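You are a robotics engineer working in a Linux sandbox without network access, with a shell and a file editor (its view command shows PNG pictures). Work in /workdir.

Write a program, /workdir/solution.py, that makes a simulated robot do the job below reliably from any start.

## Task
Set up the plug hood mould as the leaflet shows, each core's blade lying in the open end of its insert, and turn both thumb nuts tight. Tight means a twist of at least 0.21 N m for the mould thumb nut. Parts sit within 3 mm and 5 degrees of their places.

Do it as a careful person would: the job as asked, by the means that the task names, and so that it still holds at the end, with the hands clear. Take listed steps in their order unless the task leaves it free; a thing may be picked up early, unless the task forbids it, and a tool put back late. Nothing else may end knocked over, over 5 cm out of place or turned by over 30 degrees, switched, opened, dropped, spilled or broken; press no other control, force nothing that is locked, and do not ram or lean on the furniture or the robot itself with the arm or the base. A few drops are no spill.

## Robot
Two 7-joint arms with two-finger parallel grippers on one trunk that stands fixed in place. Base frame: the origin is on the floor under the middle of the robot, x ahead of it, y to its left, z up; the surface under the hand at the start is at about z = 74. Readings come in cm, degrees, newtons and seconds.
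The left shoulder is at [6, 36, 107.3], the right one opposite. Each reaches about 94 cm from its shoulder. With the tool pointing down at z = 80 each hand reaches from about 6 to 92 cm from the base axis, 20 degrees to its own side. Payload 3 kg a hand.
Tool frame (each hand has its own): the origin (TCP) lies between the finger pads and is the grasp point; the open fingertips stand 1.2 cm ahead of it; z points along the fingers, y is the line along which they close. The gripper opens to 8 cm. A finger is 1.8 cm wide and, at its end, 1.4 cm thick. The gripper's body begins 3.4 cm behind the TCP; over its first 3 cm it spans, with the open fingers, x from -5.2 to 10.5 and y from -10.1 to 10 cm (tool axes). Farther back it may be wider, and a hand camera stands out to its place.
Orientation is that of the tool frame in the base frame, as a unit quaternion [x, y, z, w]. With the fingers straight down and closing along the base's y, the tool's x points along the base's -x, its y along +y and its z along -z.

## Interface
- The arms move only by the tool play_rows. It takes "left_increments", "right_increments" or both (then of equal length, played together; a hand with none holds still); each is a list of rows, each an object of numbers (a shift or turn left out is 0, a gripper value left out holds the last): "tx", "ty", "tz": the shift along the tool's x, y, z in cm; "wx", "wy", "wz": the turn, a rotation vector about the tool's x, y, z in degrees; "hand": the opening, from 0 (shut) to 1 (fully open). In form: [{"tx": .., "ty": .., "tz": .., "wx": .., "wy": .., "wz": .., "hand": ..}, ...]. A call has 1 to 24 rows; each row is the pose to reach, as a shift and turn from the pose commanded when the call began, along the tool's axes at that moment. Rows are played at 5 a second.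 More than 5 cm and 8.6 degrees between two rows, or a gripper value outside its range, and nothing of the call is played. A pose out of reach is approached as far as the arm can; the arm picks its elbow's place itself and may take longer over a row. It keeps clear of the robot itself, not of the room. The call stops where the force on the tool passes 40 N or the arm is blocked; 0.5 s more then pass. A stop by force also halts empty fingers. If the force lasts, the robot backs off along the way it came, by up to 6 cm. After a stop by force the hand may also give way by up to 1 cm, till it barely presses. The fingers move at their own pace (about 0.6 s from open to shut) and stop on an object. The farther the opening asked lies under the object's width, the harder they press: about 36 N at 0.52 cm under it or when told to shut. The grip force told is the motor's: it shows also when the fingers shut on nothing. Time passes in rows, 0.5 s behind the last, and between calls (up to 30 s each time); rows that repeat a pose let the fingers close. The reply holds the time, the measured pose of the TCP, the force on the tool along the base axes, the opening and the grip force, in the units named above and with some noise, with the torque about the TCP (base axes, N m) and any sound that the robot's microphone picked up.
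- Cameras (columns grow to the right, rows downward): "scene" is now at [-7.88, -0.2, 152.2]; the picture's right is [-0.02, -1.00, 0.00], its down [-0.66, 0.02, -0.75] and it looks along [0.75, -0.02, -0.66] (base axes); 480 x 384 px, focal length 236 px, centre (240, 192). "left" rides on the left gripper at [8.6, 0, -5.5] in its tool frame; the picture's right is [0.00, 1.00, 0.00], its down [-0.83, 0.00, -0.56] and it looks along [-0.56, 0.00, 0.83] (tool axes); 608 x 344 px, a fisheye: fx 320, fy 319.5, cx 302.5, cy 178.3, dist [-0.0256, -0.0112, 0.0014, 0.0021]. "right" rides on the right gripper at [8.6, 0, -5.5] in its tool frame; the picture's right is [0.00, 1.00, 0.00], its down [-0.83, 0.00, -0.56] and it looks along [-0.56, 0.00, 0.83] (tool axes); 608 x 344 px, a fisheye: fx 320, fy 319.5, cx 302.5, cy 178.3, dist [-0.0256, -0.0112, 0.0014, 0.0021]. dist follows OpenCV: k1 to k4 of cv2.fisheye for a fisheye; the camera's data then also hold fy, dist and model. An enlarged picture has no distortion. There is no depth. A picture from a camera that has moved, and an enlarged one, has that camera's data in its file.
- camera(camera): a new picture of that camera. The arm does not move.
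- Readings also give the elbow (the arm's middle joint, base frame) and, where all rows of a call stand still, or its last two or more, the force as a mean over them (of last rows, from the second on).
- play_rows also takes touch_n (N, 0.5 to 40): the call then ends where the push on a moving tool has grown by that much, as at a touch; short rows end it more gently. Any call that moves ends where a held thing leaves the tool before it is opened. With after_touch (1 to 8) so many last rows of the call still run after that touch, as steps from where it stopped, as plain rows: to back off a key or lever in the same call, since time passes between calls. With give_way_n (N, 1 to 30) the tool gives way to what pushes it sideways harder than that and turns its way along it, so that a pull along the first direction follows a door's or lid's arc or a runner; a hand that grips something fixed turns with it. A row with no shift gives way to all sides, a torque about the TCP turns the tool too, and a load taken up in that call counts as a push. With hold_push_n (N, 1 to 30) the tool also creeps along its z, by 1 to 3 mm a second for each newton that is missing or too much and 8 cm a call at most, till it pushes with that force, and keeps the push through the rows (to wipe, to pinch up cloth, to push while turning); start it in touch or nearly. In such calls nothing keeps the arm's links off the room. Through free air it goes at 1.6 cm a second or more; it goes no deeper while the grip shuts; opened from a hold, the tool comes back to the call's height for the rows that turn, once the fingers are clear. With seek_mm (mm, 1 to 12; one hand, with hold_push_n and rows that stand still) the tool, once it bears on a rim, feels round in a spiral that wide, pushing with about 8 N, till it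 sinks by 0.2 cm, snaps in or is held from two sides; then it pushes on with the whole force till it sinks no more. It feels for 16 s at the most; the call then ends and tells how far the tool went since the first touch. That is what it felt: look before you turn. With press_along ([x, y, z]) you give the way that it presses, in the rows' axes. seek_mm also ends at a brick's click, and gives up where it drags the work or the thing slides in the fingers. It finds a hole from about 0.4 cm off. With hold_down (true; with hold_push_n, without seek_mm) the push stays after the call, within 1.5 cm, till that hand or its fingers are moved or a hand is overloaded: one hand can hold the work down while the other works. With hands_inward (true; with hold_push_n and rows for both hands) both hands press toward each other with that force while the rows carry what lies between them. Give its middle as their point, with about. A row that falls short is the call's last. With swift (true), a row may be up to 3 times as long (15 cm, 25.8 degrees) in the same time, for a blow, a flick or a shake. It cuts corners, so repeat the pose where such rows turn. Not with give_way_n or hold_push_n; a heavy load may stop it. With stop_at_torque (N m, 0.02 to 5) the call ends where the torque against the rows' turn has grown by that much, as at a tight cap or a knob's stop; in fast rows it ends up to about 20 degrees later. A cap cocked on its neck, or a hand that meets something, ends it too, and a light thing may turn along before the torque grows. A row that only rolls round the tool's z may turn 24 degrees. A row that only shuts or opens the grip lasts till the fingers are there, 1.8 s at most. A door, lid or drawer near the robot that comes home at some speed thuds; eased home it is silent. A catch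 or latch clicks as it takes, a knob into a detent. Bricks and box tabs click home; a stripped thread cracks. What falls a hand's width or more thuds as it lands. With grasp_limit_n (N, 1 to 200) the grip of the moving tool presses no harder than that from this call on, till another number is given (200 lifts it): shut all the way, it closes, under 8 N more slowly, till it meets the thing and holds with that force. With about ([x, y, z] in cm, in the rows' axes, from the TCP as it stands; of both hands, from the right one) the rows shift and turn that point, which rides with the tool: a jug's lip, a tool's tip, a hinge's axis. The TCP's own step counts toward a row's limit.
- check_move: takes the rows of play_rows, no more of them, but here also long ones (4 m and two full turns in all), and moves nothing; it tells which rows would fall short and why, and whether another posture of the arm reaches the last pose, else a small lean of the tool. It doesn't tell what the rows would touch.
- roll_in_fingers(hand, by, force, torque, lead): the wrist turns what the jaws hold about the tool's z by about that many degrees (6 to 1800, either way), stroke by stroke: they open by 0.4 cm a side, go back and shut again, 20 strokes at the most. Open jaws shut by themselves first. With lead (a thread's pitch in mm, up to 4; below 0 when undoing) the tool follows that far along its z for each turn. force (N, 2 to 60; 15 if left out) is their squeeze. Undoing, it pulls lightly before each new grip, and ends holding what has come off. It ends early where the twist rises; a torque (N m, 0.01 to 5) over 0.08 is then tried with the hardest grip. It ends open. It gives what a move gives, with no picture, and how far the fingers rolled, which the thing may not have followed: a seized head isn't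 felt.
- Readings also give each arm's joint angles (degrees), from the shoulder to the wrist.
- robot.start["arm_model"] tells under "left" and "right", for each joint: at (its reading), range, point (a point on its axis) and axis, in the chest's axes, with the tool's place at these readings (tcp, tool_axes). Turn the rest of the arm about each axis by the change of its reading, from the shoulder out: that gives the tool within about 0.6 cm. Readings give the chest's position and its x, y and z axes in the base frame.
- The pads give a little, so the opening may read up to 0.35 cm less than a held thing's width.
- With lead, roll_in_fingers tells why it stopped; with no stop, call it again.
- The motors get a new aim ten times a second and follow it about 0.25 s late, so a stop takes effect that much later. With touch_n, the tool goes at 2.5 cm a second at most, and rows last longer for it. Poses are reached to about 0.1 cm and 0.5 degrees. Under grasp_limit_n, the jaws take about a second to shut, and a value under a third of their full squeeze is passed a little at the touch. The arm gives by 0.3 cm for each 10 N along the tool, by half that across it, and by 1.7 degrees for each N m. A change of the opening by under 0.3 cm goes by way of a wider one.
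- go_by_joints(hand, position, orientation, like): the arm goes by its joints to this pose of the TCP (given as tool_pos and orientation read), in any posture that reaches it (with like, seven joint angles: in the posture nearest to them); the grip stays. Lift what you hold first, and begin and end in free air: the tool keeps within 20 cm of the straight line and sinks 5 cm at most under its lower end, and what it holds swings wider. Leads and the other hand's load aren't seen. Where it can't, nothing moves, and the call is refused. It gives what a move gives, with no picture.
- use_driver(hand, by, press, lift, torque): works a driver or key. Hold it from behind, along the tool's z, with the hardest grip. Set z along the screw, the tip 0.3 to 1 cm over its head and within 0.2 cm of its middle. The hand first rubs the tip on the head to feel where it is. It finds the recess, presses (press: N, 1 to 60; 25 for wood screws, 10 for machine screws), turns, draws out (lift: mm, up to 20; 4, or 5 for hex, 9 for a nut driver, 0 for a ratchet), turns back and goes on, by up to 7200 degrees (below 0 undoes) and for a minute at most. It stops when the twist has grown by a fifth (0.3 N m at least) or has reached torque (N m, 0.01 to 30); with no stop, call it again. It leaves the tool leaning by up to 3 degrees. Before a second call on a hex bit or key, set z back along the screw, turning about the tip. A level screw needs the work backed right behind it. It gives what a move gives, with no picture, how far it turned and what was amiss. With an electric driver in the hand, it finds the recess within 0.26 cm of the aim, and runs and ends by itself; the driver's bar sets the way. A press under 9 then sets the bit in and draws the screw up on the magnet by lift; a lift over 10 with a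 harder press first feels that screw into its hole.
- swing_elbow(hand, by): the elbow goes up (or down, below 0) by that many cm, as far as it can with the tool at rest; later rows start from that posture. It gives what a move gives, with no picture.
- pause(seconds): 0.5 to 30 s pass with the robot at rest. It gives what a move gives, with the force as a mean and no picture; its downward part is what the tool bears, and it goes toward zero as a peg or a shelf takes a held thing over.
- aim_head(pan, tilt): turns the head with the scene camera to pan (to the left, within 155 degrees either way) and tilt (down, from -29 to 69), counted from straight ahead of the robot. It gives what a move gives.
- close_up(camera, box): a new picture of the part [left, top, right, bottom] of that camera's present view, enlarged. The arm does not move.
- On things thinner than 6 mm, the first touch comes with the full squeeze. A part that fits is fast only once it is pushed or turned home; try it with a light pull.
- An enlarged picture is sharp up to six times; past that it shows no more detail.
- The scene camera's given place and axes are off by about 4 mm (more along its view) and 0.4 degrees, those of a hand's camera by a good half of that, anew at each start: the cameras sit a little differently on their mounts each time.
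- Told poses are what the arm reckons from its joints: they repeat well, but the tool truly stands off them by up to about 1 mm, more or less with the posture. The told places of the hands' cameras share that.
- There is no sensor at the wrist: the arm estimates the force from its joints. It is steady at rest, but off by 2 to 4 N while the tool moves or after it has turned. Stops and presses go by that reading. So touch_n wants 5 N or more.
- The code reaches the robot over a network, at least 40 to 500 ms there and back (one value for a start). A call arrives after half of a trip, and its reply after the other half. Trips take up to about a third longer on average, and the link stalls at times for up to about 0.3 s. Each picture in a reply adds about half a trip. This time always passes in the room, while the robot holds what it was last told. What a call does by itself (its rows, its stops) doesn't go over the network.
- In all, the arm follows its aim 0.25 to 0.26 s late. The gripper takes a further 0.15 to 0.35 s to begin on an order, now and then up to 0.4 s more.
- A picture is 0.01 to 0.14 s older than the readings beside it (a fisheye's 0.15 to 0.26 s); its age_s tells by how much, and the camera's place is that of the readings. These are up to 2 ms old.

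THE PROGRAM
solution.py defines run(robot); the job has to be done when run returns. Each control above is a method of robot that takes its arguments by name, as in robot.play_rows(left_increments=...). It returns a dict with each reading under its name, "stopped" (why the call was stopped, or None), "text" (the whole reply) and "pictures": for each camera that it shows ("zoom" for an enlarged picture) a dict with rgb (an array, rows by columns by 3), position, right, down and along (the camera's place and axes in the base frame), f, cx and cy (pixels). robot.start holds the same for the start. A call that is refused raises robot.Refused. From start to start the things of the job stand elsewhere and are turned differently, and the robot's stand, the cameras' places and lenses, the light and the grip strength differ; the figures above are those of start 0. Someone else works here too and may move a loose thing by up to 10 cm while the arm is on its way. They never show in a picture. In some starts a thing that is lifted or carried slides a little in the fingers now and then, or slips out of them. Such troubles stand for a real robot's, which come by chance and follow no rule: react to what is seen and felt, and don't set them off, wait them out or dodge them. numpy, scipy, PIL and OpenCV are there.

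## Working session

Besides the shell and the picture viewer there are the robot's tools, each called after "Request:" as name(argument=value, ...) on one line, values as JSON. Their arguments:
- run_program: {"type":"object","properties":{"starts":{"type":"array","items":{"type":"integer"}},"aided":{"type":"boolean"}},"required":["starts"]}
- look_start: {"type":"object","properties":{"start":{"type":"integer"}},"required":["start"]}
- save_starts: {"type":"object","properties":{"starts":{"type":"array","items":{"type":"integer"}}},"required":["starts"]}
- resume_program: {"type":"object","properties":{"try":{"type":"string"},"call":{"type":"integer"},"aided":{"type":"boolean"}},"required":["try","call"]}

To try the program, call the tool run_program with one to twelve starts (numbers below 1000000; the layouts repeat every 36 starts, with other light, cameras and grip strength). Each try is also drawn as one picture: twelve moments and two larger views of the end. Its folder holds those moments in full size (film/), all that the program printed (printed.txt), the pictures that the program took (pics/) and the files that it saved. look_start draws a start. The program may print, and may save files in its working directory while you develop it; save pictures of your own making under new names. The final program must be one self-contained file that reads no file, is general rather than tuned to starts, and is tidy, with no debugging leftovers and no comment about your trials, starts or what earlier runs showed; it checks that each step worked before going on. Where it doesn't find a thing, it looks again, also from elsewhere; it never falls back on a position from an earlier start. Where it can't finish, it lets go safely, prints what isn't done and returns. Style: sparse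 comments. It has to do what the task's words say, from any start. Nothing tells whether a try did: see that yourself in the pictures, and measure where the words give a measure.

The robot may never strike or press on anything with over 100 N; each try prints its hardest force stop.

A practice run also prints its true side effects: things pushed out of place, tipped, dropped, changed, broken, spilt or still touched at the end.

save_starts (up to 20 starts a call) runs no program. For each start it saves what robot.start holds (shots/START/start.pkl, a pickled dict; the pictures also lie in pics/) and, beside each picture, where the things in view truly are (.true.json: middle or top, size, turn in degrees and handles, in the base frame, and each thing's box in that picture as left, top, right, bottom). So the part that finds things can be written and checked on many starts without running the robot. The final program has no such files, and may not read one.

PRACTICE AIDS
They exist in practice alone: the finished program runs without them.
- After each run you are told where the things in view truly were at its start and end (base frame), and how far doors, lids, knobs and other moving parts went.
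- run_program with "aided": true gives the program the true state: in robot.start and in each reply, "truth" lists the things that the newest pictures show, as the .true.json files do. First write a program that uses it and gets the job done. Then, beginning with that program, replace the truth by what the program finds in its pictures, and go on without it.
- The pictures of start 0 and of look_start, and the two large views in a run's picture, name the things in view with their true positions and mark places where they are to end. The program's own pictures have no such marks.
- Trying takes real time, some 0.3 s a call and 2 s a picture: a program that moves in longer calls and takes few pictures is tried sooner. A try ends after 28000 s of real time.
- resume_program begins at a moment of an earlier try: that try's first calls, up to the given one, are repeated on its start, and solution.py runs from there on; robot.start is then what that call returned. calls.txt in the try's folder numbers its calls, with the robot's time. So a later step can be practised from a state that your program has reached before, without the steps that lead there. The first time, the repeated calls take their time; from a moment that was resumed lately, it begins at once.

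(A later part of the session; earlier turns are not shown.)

```bash
cd /workdir && wc -l src/*.py
```

```text
   90 src/a_head.py
  225 src/b_shape.py
  252 src/c_vision.py
  111 src/d_find.py
  217 src/e_arm.py
  347 src/f_plan.py
  229 src/g_job.py
  259 src/h_run.py
  162 src/z_dev.py
 1892 total
```

```bash
cd /workdir && cat src/g_job.py
```

```text
# ---------------------------------------------------------------- looking round

LOOKALIKES = {"brass insert": "copper insert", "copper insert": "brass insert", "wide core": "slim core",
              "slim core": "wide core", "thumb nut": "sprue bush", "sprue bush": "thumb nut"}


def flattened(thing, level):
    return Thing(thing.kind, shift(*thing.pose[:2, 3], level) @ turn("z", heading(thing.pose)), thing.score)


class Scout(Bench):
    """Moves the hands about and finds the things."""

    def __init__(self, robot):
        super().__init__([Arm(robot, "left"), Arm(robot, "right")])
        self.robot, self.head_mend = robot, None
        self.load = None  # the held part, posed in the tool's frame
        self.inspected, self.decoys, self.setbacks = [], [], 0

    def travel(self, arm, goal, opening=None):
        if self.active not in (None, arm):
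            self.park()
        self.active = arm
        near = np.vstack([fingers(arm.opening)[::3], fingers(opening or arm.opening)[1::3]])
        if self.load:
            near = np.vstack([near, carry(self.load.pose, np.vstack([self.load.shape.corners, self.load.shape.points]))])
        stopped = arm.play(self.route(arm, goal, near) + [goal] * 2, opening)
        distance, angle = separation(arm.pose, goal)
        if stopped or distance > 1 or angle > 5:
            raise Setback(stopped or "the arm fell short")
        arm.raise_elbow()

    def park(self):
        arm = self.active
        if not arm:
            return
        try:
            self.travel(arm, arm.home)
        except Setback:
            arm.feel(shift(z=max(arm.home[2, 3] - arm.pose[2, 3], 0)) @ arm.pose, 0.5, 15)
        if separation(arm.pose, arm.home)[0] > 3 or abs(arm.joints[2]) > 0.8:
            arm.unwind()
        self.active = None

    def overview(self):
        lens = self.robot.start["pictures"]["scene"]
        size = np.array(lens["rgb"].shape[1::-1]) * lens["f"] / 1060
        middles = grid([0, -0.95, 0.95], [-0.46, 0.47]) * size + (lens["cx"], lens["cy"])
        boxes = [np.r_[at - size / 2, at + size / 2].tolist() for at in middles]
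        return stitch([self.robot.close_up(camera="scene", box=box)["pictures"]["zoom"] for box in boxes])

    def begin(self):
        """Finds the bolster, calibrates the three cameras on it, and then finds the parts."""
        self.park()
        for arm in self.arms:
            arm.play(between(arm.pose, arm.home, 4))
        self.robot.aim_head(pan=(0, 12, -12)[self.setbacks % 3], tilt=46)
        picture = self.overview()
        view, ahead = View(picture), np.array([66, 0, self.level])
        sighting = (find_fixture(view, "bolster", range(-30, 31, 2), ahead, (24, 36), rise=0.5)
                    or find_fixture(view, "bolster", range(0, 360, 2), ahead, (36, 60), rise=0.5))
        if not sighting:
            raise Setback("the bolster is not in sight")
        self.bolster = flattened(sighting, self.level)
        self.map_fixtures(view)
        places = {arm: self.calibrate_hand(arm) for arm in self.arms[::-1]}
        middle = np.mean(list(places.values()), axis=0)
        for arm, place in places.items():
            arm.offset = arm.offset + middle - place
        self.level, self.bolster = middle[2], Thing("bolster", shift(*middle) @ turn("z", heading(self.bolster.pose)))
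        self.head_mend, _ = calibrate([view], [sighting], self.bolster, [0.4, 0.4, 0.6] + [0.007] * 3, [0.03] * 3 + [1e-3] * 3)
        self.survey(picture)

    def calibrate_hand(self, arm):
        """Learns how the hand's camera truly sits by looking at the bolster from all round. Gives where that is."""
        views, sightings = [], []
        for yaw, pitch, distance in ((-50, 0, 19), (0, 0, 18), (60, -15, 21), (120, 25, 17)):
            middle = carry(self.bolster.pose, (0, 2 * arm.sign, SLAB_TOP))
            self.travel(arm, arm.facing(middle, distance, -arm.sign * yaw, pitch), 8)
            view = arm.look(middle, 14)
            sighting = find_fixture(view, "bolster", heading(self.bolster.pose) + np.arange(-2, 3), self.bolster.pose[:3, 3],
                                    (2.5, 2.5), rise=0.3, lean=0.005)
            if sighting:
                views.append(view)
                sightings.append(sighting)
                self.bolster = flattened(sighting, self.level)
        if len(views) < 3:
            raise Setback(f"the {arm.side} hand's camera does not make out the bolster")
        arm.mend, bolster = calibrate(views, sightings, self.bolster, [0.25] * 3 + [0.005] * 3, [1, 1, 0.07, 1e-3, 1e-3, 0.05])
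        self.bolster = flattened(bolster, self.level)
        return bolster.pose[:3, 3]

    def map_fixtures(self, view):
        self.fixtures = find_leaflets(view, self.bolster)
        for kind, most, least in (("rack", 18, 0.33), ("pin block", 90, 0.42), ("bush block", 45, 0.45)):
            found = find_fixture(view, kind, heading(self.bolster.pose) + np.arange(-most, most + 1, 3),
                                 carry(self.bolster.pose, (8, -5, 0)), (24, 48), self.standing, least)
            self.fixtures += [found] if found else []

    def follow_bolster(self, view):
        stayed = settle([view], self.bolster, self.seated)
        guesses = scan(view, "bolster", attitudes_of("bolster"), self.bolster.pose[:3, 3], (12, 12))
        best = best_of([stayed] + [settle([view], guess, reaches=COARSE) for guess in best_of(guesses, 4)], 1)[0]
        distance, angle = separation(best.pose, self.bolster.pose)
        if best.score > 0.3 and (distance > 0.25 or angle > 1):
            self.bolster = flattened(best, self.level)

    def guesses(self, view, kind, rests, centre, half, known, anywhere=False):
        """Where a part may be on the bench or, if anywhere, also on top of the other things."""
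        surfaces = [(centre, half)]
        for thing in known if anywhere else ():
            if thing.kind in DECKS:
                surfaces.append((np.r_[thing.middle[:2], thing.low[2] + DECKS[thing.kind]], (thing.high - thing.low)[:2] / 2))
        return [thing for at, extent in surfaces for thing in candidates(view, kind, rests, at, extent, known)
                if all(np.linalg.norm(thing.middle - decoy) > 1.2 for decoy in self.decoys)
                and any(np.hypot(*(thing.middle - arm.pivots[0])[:2]) < 92 for arm in self.arms)]

    def survey(self, picture, fallen=None):
        """Lists the loose parts. One kind of them may have fallen and lie anyhow."""
        view = View(picture, self.head_mend)
        self.follow_bolster(view)
        self.map_fixtures(view)
        checks = [(thing, settle([view], thing, self.standing)) for thing in self.loose if thing in self.inspected]
        self.loose = [thing for thing, seen in checks if seen.score > 0.4 and separation(thing.pose, seen.pose)[0] < 0.5]
        wanted = Counter(PARTS) - Counter(thing.kind for thing in self.done + self.loose)
        centre, found = carry(self.bolster.pose, (-2, 0, 0)), []
        for kind in wanted:
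            rests = RESTS[kind][:None if kind == fallen else 2 if kind in ("guide pin", "sprue bush") else 1]
            found += self.guesses(view, kind, rests, centre, (36, 42), self.standing + self.loose, kind == fallen)
        self.loose += choose(found, wanted, view.eye)
        note("survey", self.fixtures, view=view, things=self.loose + self.standing)

    def search(self, kind, near):
        """Looks the bench over with the hands' cameras, from the point near outward."""
        spots = carry(self.bolster.pose, grid([-20, -2, 14], [-26, -9, 9, 27], [0]))
        for spot in sorted(spots, key=lambda at: np.linalg.norm(at - near)):
            arm = self.arms[int(spot[1] < 0)]
            for pose in (arm.facing(spot, distance, 0, pitch) for distance in (23, 30) for pitch in (25, 10, -5)):
                joints = arm.posture(pose)
                if joints is not None and (self.room(pose, fingers(8), arm.links(joints), self.standing) > 0.9 * ROOMY).all():
                    self.travel(arm, pose, 8)
                    view, known = arm.look(spot, 15), self.standing + self.loose + arm.jaws
                    found = choose(self.guesses(view, kind, RESTS[kind], spot, (12, 12), known, True), PARTS, view.eye, 0.5)[:1]
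                    self.loose += found
                    if found:
                        return True
                    break
        return False

    def inspect(self, arm, thing):
        """Takes a close look at a loose part and notes how it lies."""
        self.loose.remove(thing)
        view = arm.look(thing.middle, min(thing.shape.radius + 3.5, 11))
        blockers, askew = self.standing + arm.jaws, thing.low[2] > self.level + 0.5
        spots = [np.r_[thing.middle[:2], level] for level in (self.level, thing.low[2])[:1 + askew]]
        bulky = self.fixtures + self.seated + [other for other in self.loose if other.kind in DECKS]
        found = [settle([view], guess, blockers, rise=0.05)
                 for kind in {thing.kind, LOOKALIKES.get(thing.kind, thing.kind)} for rest in RESTS[kind] for spot in spots
                 for guess in clear_of(bulky, sweep_around(view, kind, attitudes_of(kind, rest), spot, 3, 0.15, 4), 2)]
        found += [settle([view], guess, blockers, rise=0.05) for guess in reversals(found)]
        if askew:
            found += [settle([view], guess, blockers, rise=0.15, lean=0.1) for guess in best_of(found, 3) + [thing]]
        best = choose(found, PARTS, view.eye, 0.45)[:1]
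        if not best:
            self.decoys.append(thing.middle)
        else:
            self.loose = [other for other in self.loose if not overlap(other, best[0])] + best
            self.inspected += best
            if best[0].kind == thing.kind:
                return best[0]
        raise Setback(f"the {thing.kind} is not where it was seen")

    def regard_load(self, arm, view, blockers, spins=()):
        """Notes how the part sits in the fingers, where it may have slid, or spun as they closed."""
        kind, tool = self.load.kind, arm.pose

        def fitted(pose, spread):
            def moved(x):
                return tool @ about(UP * PAD, twist(x)) @ inverse(tool) @ pose

            x = adjust(lambda x: [(view, SHAPES[kind], inverse(view.pose) @ moved(x), blockers)], spread, (0.3, 0.2, 0.12, 0.07))
            return Thing(kind, moved(x), support(view, Thing(kind, moved(x)), blockers)[0])

        stayed = fitted(tool @ self.load.pose, [0.08, 0.08, 0.06, 0.008, 0.01, 0.008])
        turned = [tool @ about(UP * PAD, turn("y", angle)) @ self.load.pose for angle in range(-30, 31, 3)]
        turned += [about(carry(tool, UP * PAD), turn("z", angle)) @ tool @ self.load.pose for angle in spins]
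        slides = grid(np.arange(-9, 10) * 0.1, [0], np.arange(-9, 10) * 0.1) @ tool[:3, :3].T
        guesses = best_of([guess for pose in turned for guess in sweep(view, kind, [pose], slides, 0.1)], 4) + [stayed]
        slid = best_of([fitted(guess.pose, [0.3, 0.08, 0.3, 0.01, 0.04, 0.01]) for guess in guesses], 1)[0]
        doubt = angle_between(slid.pose[:3, 2], stayed.pose[:3, 2]) / 250
        best = slid if slid.score - doubt > max(1.15 * stayed.score + 0.04, 0.48) else stayed
        note("load", inverse(tool) @ stayed.pose @ inverse(self.load.pose), stayed.score, "slid" + "!" * (best is slid),
             inverse(tool) @ slid.pose @ inverse(self.load.pose), slid.score, best, view=view, things=[best])
        if best.score > 0.3:
            self.load = Thing(kind, inverse(tool) @ best.pose)
        return best.score

    def aim(self, arm, seat):
        """Looks at the held part and its seat together. Gives the pose of the bolster as this hand sees it."""
        view = arm.look(carry(arm.pose @ self.load.pose, (0, 0, 0.3)), 7)
        mould = [self.bolster] + self.seated
        if self.regard_load(arm, view, mould + arm.jaws) < 0.3:
            raise Setback(f"the {seat.kind} sits badly in the fingers")
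        base = mould.pop(-1 if seat.kind == "sprue bush" else 0)
        blockers = mould + arm.jaws + [Thing(seat.kind, arm.pose @ self.load.pose)]
        spot = carry(self.bolster.pose @ seat.pose, UP * seat.depth)
        x = adjust(lambda x: [(view, base.shape, inverse(view.pose) @ about(spot, twist(x)) @ base.pose, blockers)],
                   [0.2, 0.2, 0.06, 0.002, 0.002, 0.006], (0.35, 0.25, 0.15, 0.1, 0.07))
        seen = Thing(base.kind, about(spot, twist(x)) @ base.pose)
        note("aim", twist(x), support(view, seen, blockers), view=view, things=[blockers[-1], seen])
        if support(view, seen, blockers)[1] < 0:
            raise Setback("the bolster is not where it was seen")
        return about(spot, twist(x * (1, 1, 1, 0, 0, 1))) @ self.bolster.pose

    def view_seat(self, arm, kind, pose):
        """Looks at a part that was let go at pose. Gives whether it is there, and the part as seen, if at all."""
        expected, blockers = Thing(kind, pose), [self.bolster] + self.seated + arm.jaws
        view = arm.look(expected.middle, min(expected.shape.radius + 3, 11))
        there = settle([view], expected, blockers, (0.2, 0.12, 0.08))
        astray = [settle([view], Thing(kind, shift(z=rise) @ pose), blockers, rise=0.1, lean=0.05) for rise in (0.5, 1)]
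        astray = [thing for thing in astray if np.linalg.norm(np.cross(thing.middle - there.middle, unit(there.middle - view.eye))) > 0.2]
        astray += [settle([view], thing, blockers) for thing in reversals([there])]
        best = max([there] + astray, key=lambda thing: thing.score * (1.15 if thing is there else 1))
        note("seat", there, there.middle - expected.middle, astray, view=view, things=[best])
        if best.score < 0.25:
            return False, None
        return best is there and np.linalg.norm(there.middle - expected.middle) < min(0.27, there.score - 0.33), best
```

```bash
cd /workdir && cat src/h_run.py
```

```text
# ---------------------------------------------------------------- the job

STROKE, TIGHT_TORQUE = 285, 0.3
NUT_TOOL = shift(z=2.05) @ DOWN  # high enough for the fingertips to pass over the guide pin
TAPS = [radius * turn("z", angle)[:2, 0] for radius, step in ((0, 360), (0.13, 60), (0.25, 30)) for angle in range(0, 360, step)]
EMPTY, MOST_SETBACKS = 0.15, 20


class Job(Scout):
    def __init__(self, robot):
        super().__init__(robot)
        self.move = None
        self.nut = None  # a nut that is on its stud but not tight yet: the arm, its final pose, and how far it has to go

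    def hover_over(self, arm, move):
        """A pose above the grip from which to look, shifted aside where things are close."""
        joints, others = arm.posture(move.pick), self.others(move.thing)

        def ease(offset):
            room = self.room(shift(*offset) @ move.pick, fingers(5), arm.links(joints) + offset, others)
            return (room / ROOMY).min() - 0.1 * np.hypot(*offset[:2]) + arm.reaches(shift(*offset) @ move.pick)

        offsets = grid([0, -1, 1], [0, -1, 1], [HOVER])
        return shift(*offsets[0] if joints is None else max(offsets, key=ease)) @ move.pick

    def approach(self, things, planner):
        """Brings a hand over the easiest of the things. Gives the move to make with it, or None."""
        for looks in range(5):
            move = min(filter(None, map(planner, things)), key=lambda option: option.cost, default=None)
            if not move:
                return None
            distance, angle = separation(move.arm.pose, shift(z=HOVER) @ move.pick)
            if not looks or distance > 2.5 or angle > 17:
                self.travel(move.arm, self.hover_over(move.arm, move), max(move.opening, 5))
                if looks < 3:
                    things = [self.inspect(move.arm, move.thing)]
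                    continue
            return move

    def next_move(self, seat):
        things = [thing for thing in self.loose if thing.kind == seat.kind]
        if not things:
            raise Setback(f"no {seat.kind} is in sight")
        perched = [thing for thing in things if thing.low[2] > self.level + 0.5]
        move = self.approach(perched or things, lambda thing: self.plan(thing, seat))
        if not move:
            neighbours = [other for other in self.loose if any(0 < np.linalg.norm(other.middle - thing.middle) - 1
                                                               < thing.shape.radius + 5 for thing in things)]
            move = self.approach(neighbours, lambda thing: self.relocation(thing, alike(thing.kind, thing.pose)[0]))
        if not move:
            self.decoys += [thing.middle for thing in things if thing not in self.inspected]
            raise Setback(f"no {seat.kind} is within reach")
        return move

    def check_grip(self):
        hold = self.move.hold
        if not EMPTY < self.move.arm.opening < hold.width + 0.3 + 3 * abs(hold.slant[1, 2]):
            raise Setback(f"the {self.move.thing.kind} is not in the fingers")

    def pick(self, move):
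        arm, thing, self.move = move.arm, move.thing, move
        above = self.hover_over(arm, move)
        arm.play(between(arm.pose, above, 1) + [above] * 3, move.opening)
        for height, stride in ((3, 0.5), (0, 0.5), (0, 0.2)):
            if height or separation(arm.pose, move.pick)[0] > 0.25:
                arm.feel(shift(z=height) @ move.pick, stride, 8)
        if separation(arm.pose, move.pick)[0] > 0.25:
            raise Setback(f"the fingers met something on the way to the {thing.kind}")
        arm.glide(move.pick)
        self.loose.remove(thing)
        if move.way == "rake":
            return
        arm.set_opening(0)
        self.check_grip()
        off = untwist(inverse(arm.pose) @ move.pick) * (1, 0, 1, 0, 1, 0)
        self.load = Thing(thing.kind, twist(off) @ inverse(move.hold.pose))
        if move.way != "drag":
            arm.glide(shift(z=3) @ arm.pose, 1)
            self.check_grip()

    def let_go(self, arm, opening):
        arm.set_opening(opening)
        self.load = None
        arm.glide(shift(z=HOVER) @ arm.pose, 0.8)

    def set_down(self, arm, target, release):
        self.travel(arm, shift(z=1.5) @ target @ inverse(self.load.pose))
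        spins = range(-45, 46, 3) if "core" in self.load.kind else ()
        self.regard_load(arm, arm.look(carry(arm.pose, self.load.middle), 7), arm.jaws, spins)
        goal = target @ inverse(self.load.pose)
        arm.glide(shift(z=0.8) @ goal, 0.5)
        arm.lower(shift(z=0.1) @ goal, 0.05)
        self.loose.append(Thing(self.load.kind, target))
        self.inspected.append(self.loose[-1])
        self.let_go(arm, release)

    def draw_near(self, move):
        move.arm.feel(shift(*move.target[:2, 3] - move.thing.pose[:2, 3], 0.05) @ move.arm.pose, 0.5, 15)
        slide = move.arm.pose[:2, 3] - move.pick[:2, 3]
        self.loose.append(Thing(move.thing.kind, shift(*slide) @ move.thing.pose))
        if move.way == "rake":
            move.arm.glide(shift(*-0.4 * unit(slide)) @ move.arm.pose)
        self.let_go(move.arm, move.release)

    def insert(self, move, seat):
        """Lowers the held part into its seat. Gives the seat's pose as this hand sees it and how far short it stopped."""
        arm, place = move.arm, inverse(self.bolster.pose) @ move.target
        home, entered = {"top plate": (0.2, 0.3), "thumb nut": (1, 1.6)}.get(seat.kind, (0.12, 0.4))
        self.travel(arm, shift(z=seat.depth + 1.1) @ move.target @ inverse(self.load.pose))
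        for taps in (1, 1, 7, len(TAPS)):
            target = self.aim(arm, seat) @ place
            goal = target @ inverse(self.load.pose)
            distance, angle = separation(goal, move.target @ move.hold.pose)
            if (distance > 0.4 or angle > 3) and not self.effort(arm, goal, Thing(seat.kind, target), [move.release], self.others(None))[1]:
                raise Setback(f"the {seat.kind} has slid in the fingers")
            for tap in TAPS[:taps] if separation(arm.pose, goal)[1] < 2.5 else ():
                arm.glide(shift(*tap, seat.depth + 0.3) @ goal, 0.4)
                short = arm.lower(shift(*tap) @ goal, home)
                self.check_grip()
                note("short", arm.pose[:3, 3] - goal[:3, 3], tap)
                if short < entered:
                    return shift(*tap) @ target, short
                arm.glide(shift(z=seat.depth + 0.4 - short) @ arm.pose, 0.4)
            arm.glide(shift(z=seat.depth + 0.9) @ goal, 0.5)
        raise Setback(f"the {seat.kind} does not go in")

    def install(self, seat):
        move = self.next_move(seat)
        self.pick(move)
        if move.way == "seat":
            target, short = self.insert(move, seat)
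            if seat.kind == "thumb nut":
                self.nut, self.load = (move.arm, target, short), None
                return
            self.let_go(move.arm, move.release)
            seated, seen = self.view_seat(move.arm, seat.kind, target)
            if not seated:
                self.loose += [seen] if seen else []
                self.inspected.append(seen)
                raise Setback(f"the {seat.kind} does not sit in its place")
            self.tick_off(seat)
        elif move.way == "shift":
            self.set_down(move.arm, move.target, move.release)
        else:
            self.draw_near(move)
        self.shifts += move.way != "seat"
        if self.shifts > 5:
            raise Setback(f"no good grip on the {seat.kind} is found")

    def tighten(self, seat):
        """Runs the nut down in long strokes, then turns it until the wrist feels it tight."""
        arm, target, short = self.nut

        def tool(rise):
            return shift(*target[:3, 3] + UP * max(rise, 0)) @ turn("z", heading(arm.pose @ DOWN)) @ NUT_TOOL

        def stroke(degrees, rise, stride):
            arm.roll(arm.roll_to_middle() - degrees / 2, 4)
            arm.glide(tool(rise))
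            arm.set_opening(0)
            if arm.opening < 2:
                self.nut = None
                raise Setback("the thumb nut is not on its stud")
            arm.roll(degrees, 0, stride)

        if separation(arm.pose, tool(short))[0] > 2:
            self.travel(arm, tool(4), 5)
            arm.feel(tool(short), 0.4)
        for done in range(int(short / (THREAD_PITCH * STROKE / 360))):
            self.nut = arm, target, short - (done + 1) * THREAD_PITCH * STROKE / 360
            stroke(STROKE, self.nut[2] - 0.1, 20)
        for _ in range(6):
            arm.roll(arm.roll_to_middle(), 4)
            arm.glide(tool(0))
            if arm.turn_until(TIGHT_TORQUE):
                break
        else:
            raise Setback("the thumb nut does not get tight")
        stroke(70, 0, 10)
        self.let_go(arm, 4.2)
        seated, seen = self.view_seat(arm, seat.kind, target)
        if not seated:
            self.nut = arm, target, 0.3
            raise Setback("the thumb nut is not down on the plate")
        self.nut = None
        self.tick_off(seat)

    def tick_off(self, seat):
        self.done.append(seat)
        self.setbacks, self.shifts, self.decoys = 0, 0, []

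    def free_hand(self):
        """Puts down whatever the working hand holds and takes the hand away."""
        arm = self.active
        if not arm:
            return
        arm.rest()
        if self.load and arm.opening < EMPTY:
            self.load = None
        if not self.load and arm.opening > EMPTY and arm.squeeze > 5:
            arm.set_opening(arm.opening + 1)
        if arm.pose[2, 3] < self.level + 9:
            arm.feel(shift(z=3.5) @ arm.pose, 0.5, 20)
        if self.load:
            held, hold = Thing(self.load.kind, arm.pose @ self.load.pose), self.move.hold._replace(pose=inverse(self.load.pose))
            targets = self.free_poses(held, self.move.target)
            _, target, release = min((self.landing(arm, held, one, arm.pose, targets) for one in (hold, self.move.hold)),
                                     key=lambda option: option[0])
            if target is None:
                raise Setback(f"there is nowhere to put the {held.kind} down")
            self.set_down(arm, target, release)
        self.park()

    def recover(self, seat):
        near = (self.active.pose if self.active else self.bolster.pose)[:3, 3]
        self.free_hand()
        if self.nut:
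            return
        self.survey(self.overview(), seat.kind)
        guesses = [thing for thing in self.loose if thing.kind == seat.kind]
        if not guesses or len(self.decoys) in (2, 5) and not any(thing in self.inspected for thing in guesses):
            self.loose = [thing for thing in self.loose if thing not in guesses]
            if not self.search(seat.kind, near) and not guesses:
                self.decoys = []

    def work(self):
        troubled = False
        while len(self.done) < len(SEATS) and self.setbacks < MOST_SETBACKS:
            seat = SEATS[len(self.done)]
            try:
                if self.head_mend is None:
                    self.begin()
                elif troubled:
                    self.recover(seat)
                elif self.nut:
                    self.tighten(seat)
                else:
                    self.install(seat)
                troubled = False
            except (Setback, self.robot.Refused) as trouble:
                print(f"Setback with the {seat.kind}: {trouble}")
                self.setbacks, troubled = self.setbacks + 1, True

    def finish(self):
        for _ in range(3):
            try:
                self.free_hand()
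            except (Setback, self.robot.Refused) as trouble:
                print(f"Setback while clearing the hands: {trouble}")
        left = [seat.kind for seat in SEATS[len(self.done):]]
        print("Not done: " + ", ".join(left) if left else "The mould is set up and both thumb nuts are tight.")


def run(robot):
    job = Job(robot)
    try:
        job.work()
    finally:
        job.finish()
```

```bash
cd /workdir && cat src/a_head.py src/b_shape.py
```

```text
"""Sets up the plug hood mould. Lengths are in cm, poses are 4x4 matrices in the base frame."""
import itertools
from collections import Counter, namedtuple

import cv2
import numpy as np
from scipy.optimize import least_squares
from scipy.spatial import ConvexHull
from scipy.spatial.transform import Rotation

UP = np.array([0.0, 0.0, 1.0])
BENCH_HEIGHT = 74.0


class Setback(Exception):
    """A step did not work out."""


# ---------------------------------------------------------------- poses

def shift(x=0.0, y=0.0, z=0.0):
    pose = np.eye(4)
    pose[:3, 3] = x, y, z
    return pose


def turn(axis, degrees):
    c, s = np.cos(np.radians(degrees)), np.sin(np.radians(degrees))
    i, j = {"x": (1, 2), "y": (2, 0), "z": (0, 1)}[axis]
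    pose = np.eye(4)
    pose[i, i], pose[i, j], pose[j, i], pose[j, j] = c, -s, s, c
    return pose


def twist(step):
    pose = shift(*step[:3])
    pose[:3, :3] = cv2.Rodrigues(np.array(step[3:], float))[0]
    return pose


def untwist(pose):
    return np.r_[pose[:3, 3], Rotation.from_matrix(pose[:3, :3]).as_rotvec()]


def inverse(pose):
    out = np.eye(4)
    out[:3, :3] = pose[:3, :3].T
    out[:3, 3] = -pose[:3, 3] @ pose[:3, :3]
    return out


def carry(pose, points):
    return np.asarray(points, float) @ pose[:3, :3].T + pose[:3, 3]


def heading(pose):
    return np.degrees(np.arctan2(pose[1, 0], pose[0, 0]))


def wrap(degrees):
    return (degrees + 180) % 360 - 180


def unit(vectors):
    return vectors / (np.linalg.norm(vectors, axis=-1, keepdims=True) + 1e-12)


def angle_between(a, b):
    return np.degrees(np.arccos(np.clip(unit(a) @ unit(b), -1, 1)))


def separation(a, b):
    """The distance and the angle between two poses."""
    step = untwist(inverse(a) @ b)
    return np.linalg.norm(step[:3]), np.degrees(np.linalg.norm(step[3:]))


def swing(a, b):
    """The least rotation vector that turns direction a into b."""
    return unit(np.cross(a, b)) * np.radians(angle_between(a, b))


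def about(point, motion):
    return shift(*point) @ motion @ shift(*-np.asarray(point))


def grid(*axes):
    return np.stack(np.meshgrid(*axes, indexing="ij"), -1).reshape(-1, len(axes)).astype(float)


# ---------------------------------------------------------------- shapes

class Shape:
    """Convex solids, and the edges of them that a camera may see."""

    def __init__(self, spacing=0.16):
        self.spacing = spacing
        self.solids, self.cones, self.sights = [], [], {}
        self.corners = self.points = self.tangents = self.skin = np.zeros((0, 3))
        self.fine = np.zeros(0, bool)

    def _add(self, points, tangents, fine):
        self.points = np.vstack([self.points, points])
        self.tangents = np.vstack([self.tangents, tangents])
        self.fine = np.r_[self.fine, np.full(len(points), fine)]

    def _along(self, a, b):
        a, b = np.asarray(a, float), np.asarray(b, float)
        n = max(1, int(round(np.linalg.norm(b - a) / self.spacing)) - 1)
        return a + np.outer(np.arange(1, n + 1) / (n + 1), b - a), np.tile(unit(b - a), (n, 1))

    def line(self, *corners, fine=False):
        for a, b in zip(corners, corners[1:]):
            self._add(*self._along(a, b), fine)
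        return self

    def frame(self, x0, x1, y0, y1, z, fine=False):
        return self.line((x0, y0, z), (x1, y0, z), (x1, y1, z), (x0, y1, z), (x0, y0, z), fine=fine)

    def ring(self, radius, z, at=(0, 0)):
        a = np.linspace(0, 2 * np.pi, max(12, int(2 * np.pi * radius / self.spacing)), endpoint=False)
        self._add(np.c_[at[0] + radius * np.cos(a), at[1] + radius * np.sin(a), z + 0 * a],
                  np.c_[-np.sin(a), np.cos(a), 0 * a], False)
        return self

    def solid(self, corners):
        corners = np.array(list(corners), float)
        planes = np.unique(ConvexHull(corners).equations.round(6), axis=0)
        self.solids.append((planes[:, :3], -planes[:, 3], corners.min(0), corners.max(0)))
        self.corners = np.vstack([self.corners, corners])
        self.middle = (self.corners.min(0) + self.corners.max(0)) / 2
        self.radius = np.linalg.norm(self.corners - self.middle, axis=1).max()
        return self

    def box(self, x0, x1, y0, y1, z0, z1, edges=True, bevel=0.0):
        self.solid(itertools.product((x0, x1), (y0, y1), (z0, z1)))
        if edges:
            x0, y0, z0, x1, y1, z1 = x0 + bevel, y0 + bevel, z0 + bevel, x1 - bevel, y1 - bevel, z1 - bevel
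            self.frame(x0, x1, y0, y1, z0).frame(x0, x1, y0, y1, z1)
            for x, y in itertools.product((x0, x1), (y0, y1)):
                self.line((x, y, z0), (x, y, z1))
        return self

    def cone(self, r0, r1, z0, z1, at=(0, 0), rims=(True, True)):
        a = np.linspace(0, 2 * np.pi, 20, endpoint=False)
        ends = (r0, z0), (r1, z1)
        self.solid(np.vstack([np.c_[at[0] + r * np.cos(a), at[1] + r * np.sin(a), z + 0 * a] for r, z in ends]))
        self.cones.append((r0, r1, z0, z1, at))
        for shown, (r, z) in zip(rims, ends):
            if shown:
                self.ring(r, z, at)
        return self

    def coloured(self, x0, x1, y0, y1, z0, z1):
        """Marks the region whose colour tells the kind."""
        self.skin = grid(np.linspace(x0, x1, 3), np.linspace(y0, y1, 3), np.linspace(z0, z1, 3))
        return self

    def hides(self, points, eye, grow=-0.04):
        hidden = np.zeros(len(points), bool)
        for normals, offsets, _, _ in self.solids:
            rate = (eye - points) @ normals.T + 1e-12
            t = (offsets + grow - points @ normals.T) / rate
            hidden |= np.where(rate < 0, t, 0).max(1) < np.minimum(np.where(rate > 0, t, 1).min(1), 1)
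        return hidden

    def gap(self, points, limit):
        """The least distance from the points, up to limit; below 0 inside."""
        for normals, offsets, low, high in self.solids:
            near = points[((points > low - limit) & (points < high + limit)).all(1)]
            if len(near):
                outside = np.linalg.norm(np.maximum(np.maximum(low - near, near - high), 0), axis=1)
                faces = (near @ normals.T - offsets).max(1)
                limit = min(limit, np.where(outside > 0, np.maximum(outside, faces), faces).min())
        return limit

    def outline(self, eye):
        """Edge points in sight from eye (shape frame), their tangents, and which of them are fine detail."""
        points, tangents = [self.points], [self.tangents]
        for r0, r1, z0, z1, at in self.cones:
            dx, dy = eye[0] - at[0], eye[1] - at[1]
            ratio = (r0 + (r1 - r0) * (eye[2] - z0) / (z1 - z0)) / (np.hypot(dx, dy) + 1e-9)
            for side in (1, -1) if abs(ratio) < 1 else ():
                a = np.arctan2(dy, dx) + side * np.arccos(ratio)
                p, t = self._along(*[(at[0] + r * np.cos(a), at[1] + r * np.sin(a), z) for r, z in ((r0, z0), (r1, z1))])
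                points.append(p)
                tangents.append(t)
        points, tangents = np.vstack(points), np.vstack(tangents)
        fine = np.r_[self.fine, np.zeros(len(points) - len(self.fine), bool)]
        keep = ~self.hides(points, eye) & (np.abs((unit(eye - points) * tangents).sum(1)) < 0.96)
        return points[keep], tangents[keep], fine[keep]

    def sketch(self, eye):
        """A thinned outline for searching, kept for like directions of view."""
        way = eye - self.middle
        key = (*np.round(6 * unit(way)).astype(int), np.linalg.norm(way) > 45)
        if key not in self.sights:
            points, tangents, fine = self.outline(eye)
            some = np.flatnonzero(~fine)
            some = some[np.linspace(0, len(some) - 1, min(len(some), int(36 + 8 * self.radius))).astype(int)]
            self.sights[key] = points[some], tangents[some]
        return self.sights[key]


ROW_X, SOCKET_X, SLAB_TOP, FLOOR, SPACER_TOP, STUD_TOP = 1.3, -2.6, 2.37, 1.4, 3.77, 7.2
POCKET_Y, PIN_Y, STUD_Y, PLATE_TOP, THREAD_PITCH = (1.8, 5.4), 8.2, 10.8, 5.0, 0.125


def insert_shape(cavity, notch, floor):
    s = Shape().box(-2, 2, -1.2, 1.2, 0, floor, False).frame(-1.97, 1.97, -1.17, 1.17, 0.03)
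    s.box(1, 2, -1.2, 1.2, 0, 1.83, False).box(-2, -1.6, -1.2, 1.2, 0, 1.73, False)
    for k in (-1, 1):
        s.box(-2, 2, k * cavity, k * 1.2, 0, 2, False).box(1, 2, k * 0.17, k * 1.2, 0, 2, False)
        s.line((-1.97, k * notch, 1.97), (-1.97, k * 1.17, 1.97), (1.97, k * 1.17, 1.97), (1.97, k * notch, 1.97))
        s.line((1.97, k * notch, 2), (1.97, k * 0.17, 2), (1, k * 0.17, 2), (1, k * cavity, 2), (-1.6, k * cavity, 2),
               (-1.6, k * notch, 2), (-2, k * notch, 2), fine=True)
        for x in (-1.97, 1.97):
            s.line((x, k * 1.17, 0), (x, k * 1.17, 2))
    s.frame(-1.6, 1, -cavity, cavity, floor, True).frame(-2, -1.6, -notch, notch, 1.73, True)
    return s.coloured(-1.5, 1.5, -0.8, 0.8, 1.5, 1.9)


def core_shape(blade):
    s = Shape().box(-0.8, 0.8, -0.8, 0.8, 0, 3.2, bevel=0.025).box(0.8, 4.4, -blade, blade, 1.75, 2.23, bevel=0.015)
    return s.coloured(-0.45, 0.45, -0.45, 0.45, 0.8, 2.8)


def plate_shape():
    s = Shape(0.3).box(-2.2, 2.2, -12.5, 12.5, 0.4, 1.6, bevel=0.025).ring(0.74, 1.58)
    s.box(-2, 2, -6.6, 6.6, 0, 0.4, False)
    for k in (-1, 1):
        s.ring(0.67, 1.58, (0, k * PIN_Y)).ring(0.51, 1.58, (0, k * STUD_Y))
    return s.coloured(-1.5, 1.5, -10, 6, 1.5, 1.6)


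def bolster_shape():
    s = Shape(0.3).box(-4.5, 4.5, -12.5, 12.5, 0, 2.4, bevel=0.025)
    for k in (-1, 1):
        for y in POCKET_Y:
            s.frame(ROW_X - 2.06, ROW_X + 2.06, k * y - 1.26, k * y + 1.26, SLAB_TOP)
            s.frame(SOCKET_X - 0.86, SOCKET_X + 0.86, k * y - 0.86, k * y + 0.86, SLAB_TOP)
        stud = ROW_X, k * STUD_Y
        s.ring(0.64, SLAB_TOP, (ROW_X, k * PIN_Y)).cone(1.1, 1.1, 2.4, SPACER_TOP, stud)
        s.cone(0.4, 0.4, SPACER_TOP, STUD_TOP - 0.05, stud, (False, False)).ring(0.31, STUD_TOP, stud)
    return s.coloured(-4.1, -3.8, -11, 11, 2.3, 2.4)


def rack_shape():
    s = Shape(0.5).box(-13, 13, -5.1, 5.1, 0, 3)
    s.cone(0.85, 0.85, 3, 13, (10, 0), (True, False)).cone(1.35, 1.35, 13, 24, (10, 0), (False, False))
    for y in (-2.8, 2.8):
        s.cone(1.05, 1.05, 3, 5.6, (-10, y)).cone(0.95, 0.95, 3, 7, (-4, y)).cone(0.6, 0.6, 3, 20, (2.5, y))
    return s


SHAPES = {
    "brass insert": insert_shape(0.8, 0.63, 1.4),
    "copper insert": insert_shape(0.53, 0.4, 1.6),
    "wide core": core_shape(0.58),
    "slim core": core_shape(0.33),
    "guide pin": Shape().cone(0.6, 0.6, 0, 3.55, rims=(True, False)).cone(0.6, 0.39, 3.55, 4.2, rims=(False, True))
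    .coloured(-0.2, 0.2, -0.2, 0.2, 1.5, 3.8),
    "top plate": plate_shape(),
    "sprue bush": Shape().cone(0.68, 0.68, 0, 1.1, rims=(True, False)).cone(1.39, 1.39, 1.1, 2.45)
    .ring(0.66, 2.5).ring(0.29, 2.5).coloured(-0.8, 0.8, -0.8, 0.8, 1.4, 2),
    "thumb nut": Shape().cone(0.79, 0.79, 0, 0.53, rims=(True, False)).cone(1.5, 1.5, 0.53, 1.57)
    .ring(0.46, 1.6).ring(0.46, 0).coloured(-0.85, 0.85, -0.85, 0.85, 1.2, 1.5),
    "bolster": bolster_shape(),
    "pin block": Shape(0.3).box(-5, 5, -3, 3, 0, 1.8).ring(0.7, 1.8, (2.8, 0)).ring(0.7, 1.8, (-2.8, 0)),
    "bush block": Shape(0.3).box(-2.5, 2.5, -2.5, 2.5, 0, 1.6).ring(0.75, 1.6),
    "rack": rack_shape(),
    "leaflet": Shape(0.6).solid((x, y, z) for x, z in ((0, 0), (14.9, 25.8), (15.5, 0)) for y in (-21, 21))
    .line((7, -21, 12.15), (0, -21, 0), (0, 21, 0), (7, 21, 12.15)),
}
PARTS = {"brass insert": 2, "copper insert": 2, "wide core": 2, "slim core": 2, "guide pin": 2, "top plate": 1,
         "sprue bush": 1, "thumb nut": 2}
ROUND = ("guide pin", "sprue bush", "thumb nut")

# The ways in which each part can rest on a flat surface; upright comes first.
INSERT_RESTS = [("x", 0), ("x", 90), ("x", -90), ("x", 180), ("y", 90), ("y", -90)]
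CORE_RESTS = [("x", 0), ("y", 26), ("x", 90), ("x", -90), ("y", -90), ("y", 180), ("y", 165)]
RESTS = {"brass insert": INSERT_RESTS, "copper insert": INSERT_RESTS, "wide core": CORE_RESTS, "slim core": CORE_RESTS,
         "guide pin": [("y", 0), ("y", 90), ("y", 180)], "sprue bush": [("y", 0), ("y", 90), ("y", 57), ("y", 180)],
         "thumb nut": [("y", 0), ("y", 180), ("y", 90)], "top plate": [("y", 0), ("y", 90), ("y", -90), ("y", 180)]}
DECKS = {"bolster": 2.4, "top plate": 1.6, "pin block": 1.8, "bush block": 1.6, "rack": 3}  # tops that a part may land on


class Thing:
    def __init__(self, kind, pose, score=0.0):
        self.kind, self.pose, self.shape = kind, pose, SHAPES[kind]
        self.score, self.evidence, self.middle = score, 0.0, carry(pose, self.shape.middle)
        corners = carry(pose, self.shape.corners)
        self.low, self.high = corners.min(0), corners.max(0)

    @property
    def tilt(self):
        return angle_between(self.pose[:3, 2], UP)

    def gap(self, points, limit):
        near = points[np.linalg.norm(points - self.middle, axis=1) < self.shape.radius + max(limit, 0)]
        return self.shape.gap(carry(inverse(self.pose), near), limit) if len(near) else limit

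    def hides(self, points, eye, grow=0.05):
        back = inverse(self.pose)
        return self.shape.hides(carry(back, points), carry(back, eye), grow)


def resting(kind, attitude):
    """The pose with that attitude in which the thing's middle is over the origin and it rests on z = 0."""
    shape, pose = SHAPES[kind], attitude.copy()
    pose[:3, 3] = 0
    x, y, _ = carry(pose, shape.middle)
    return shift(-x, -y, -carry(pose, shape.corners)[:, 2].min()) @ pose
```

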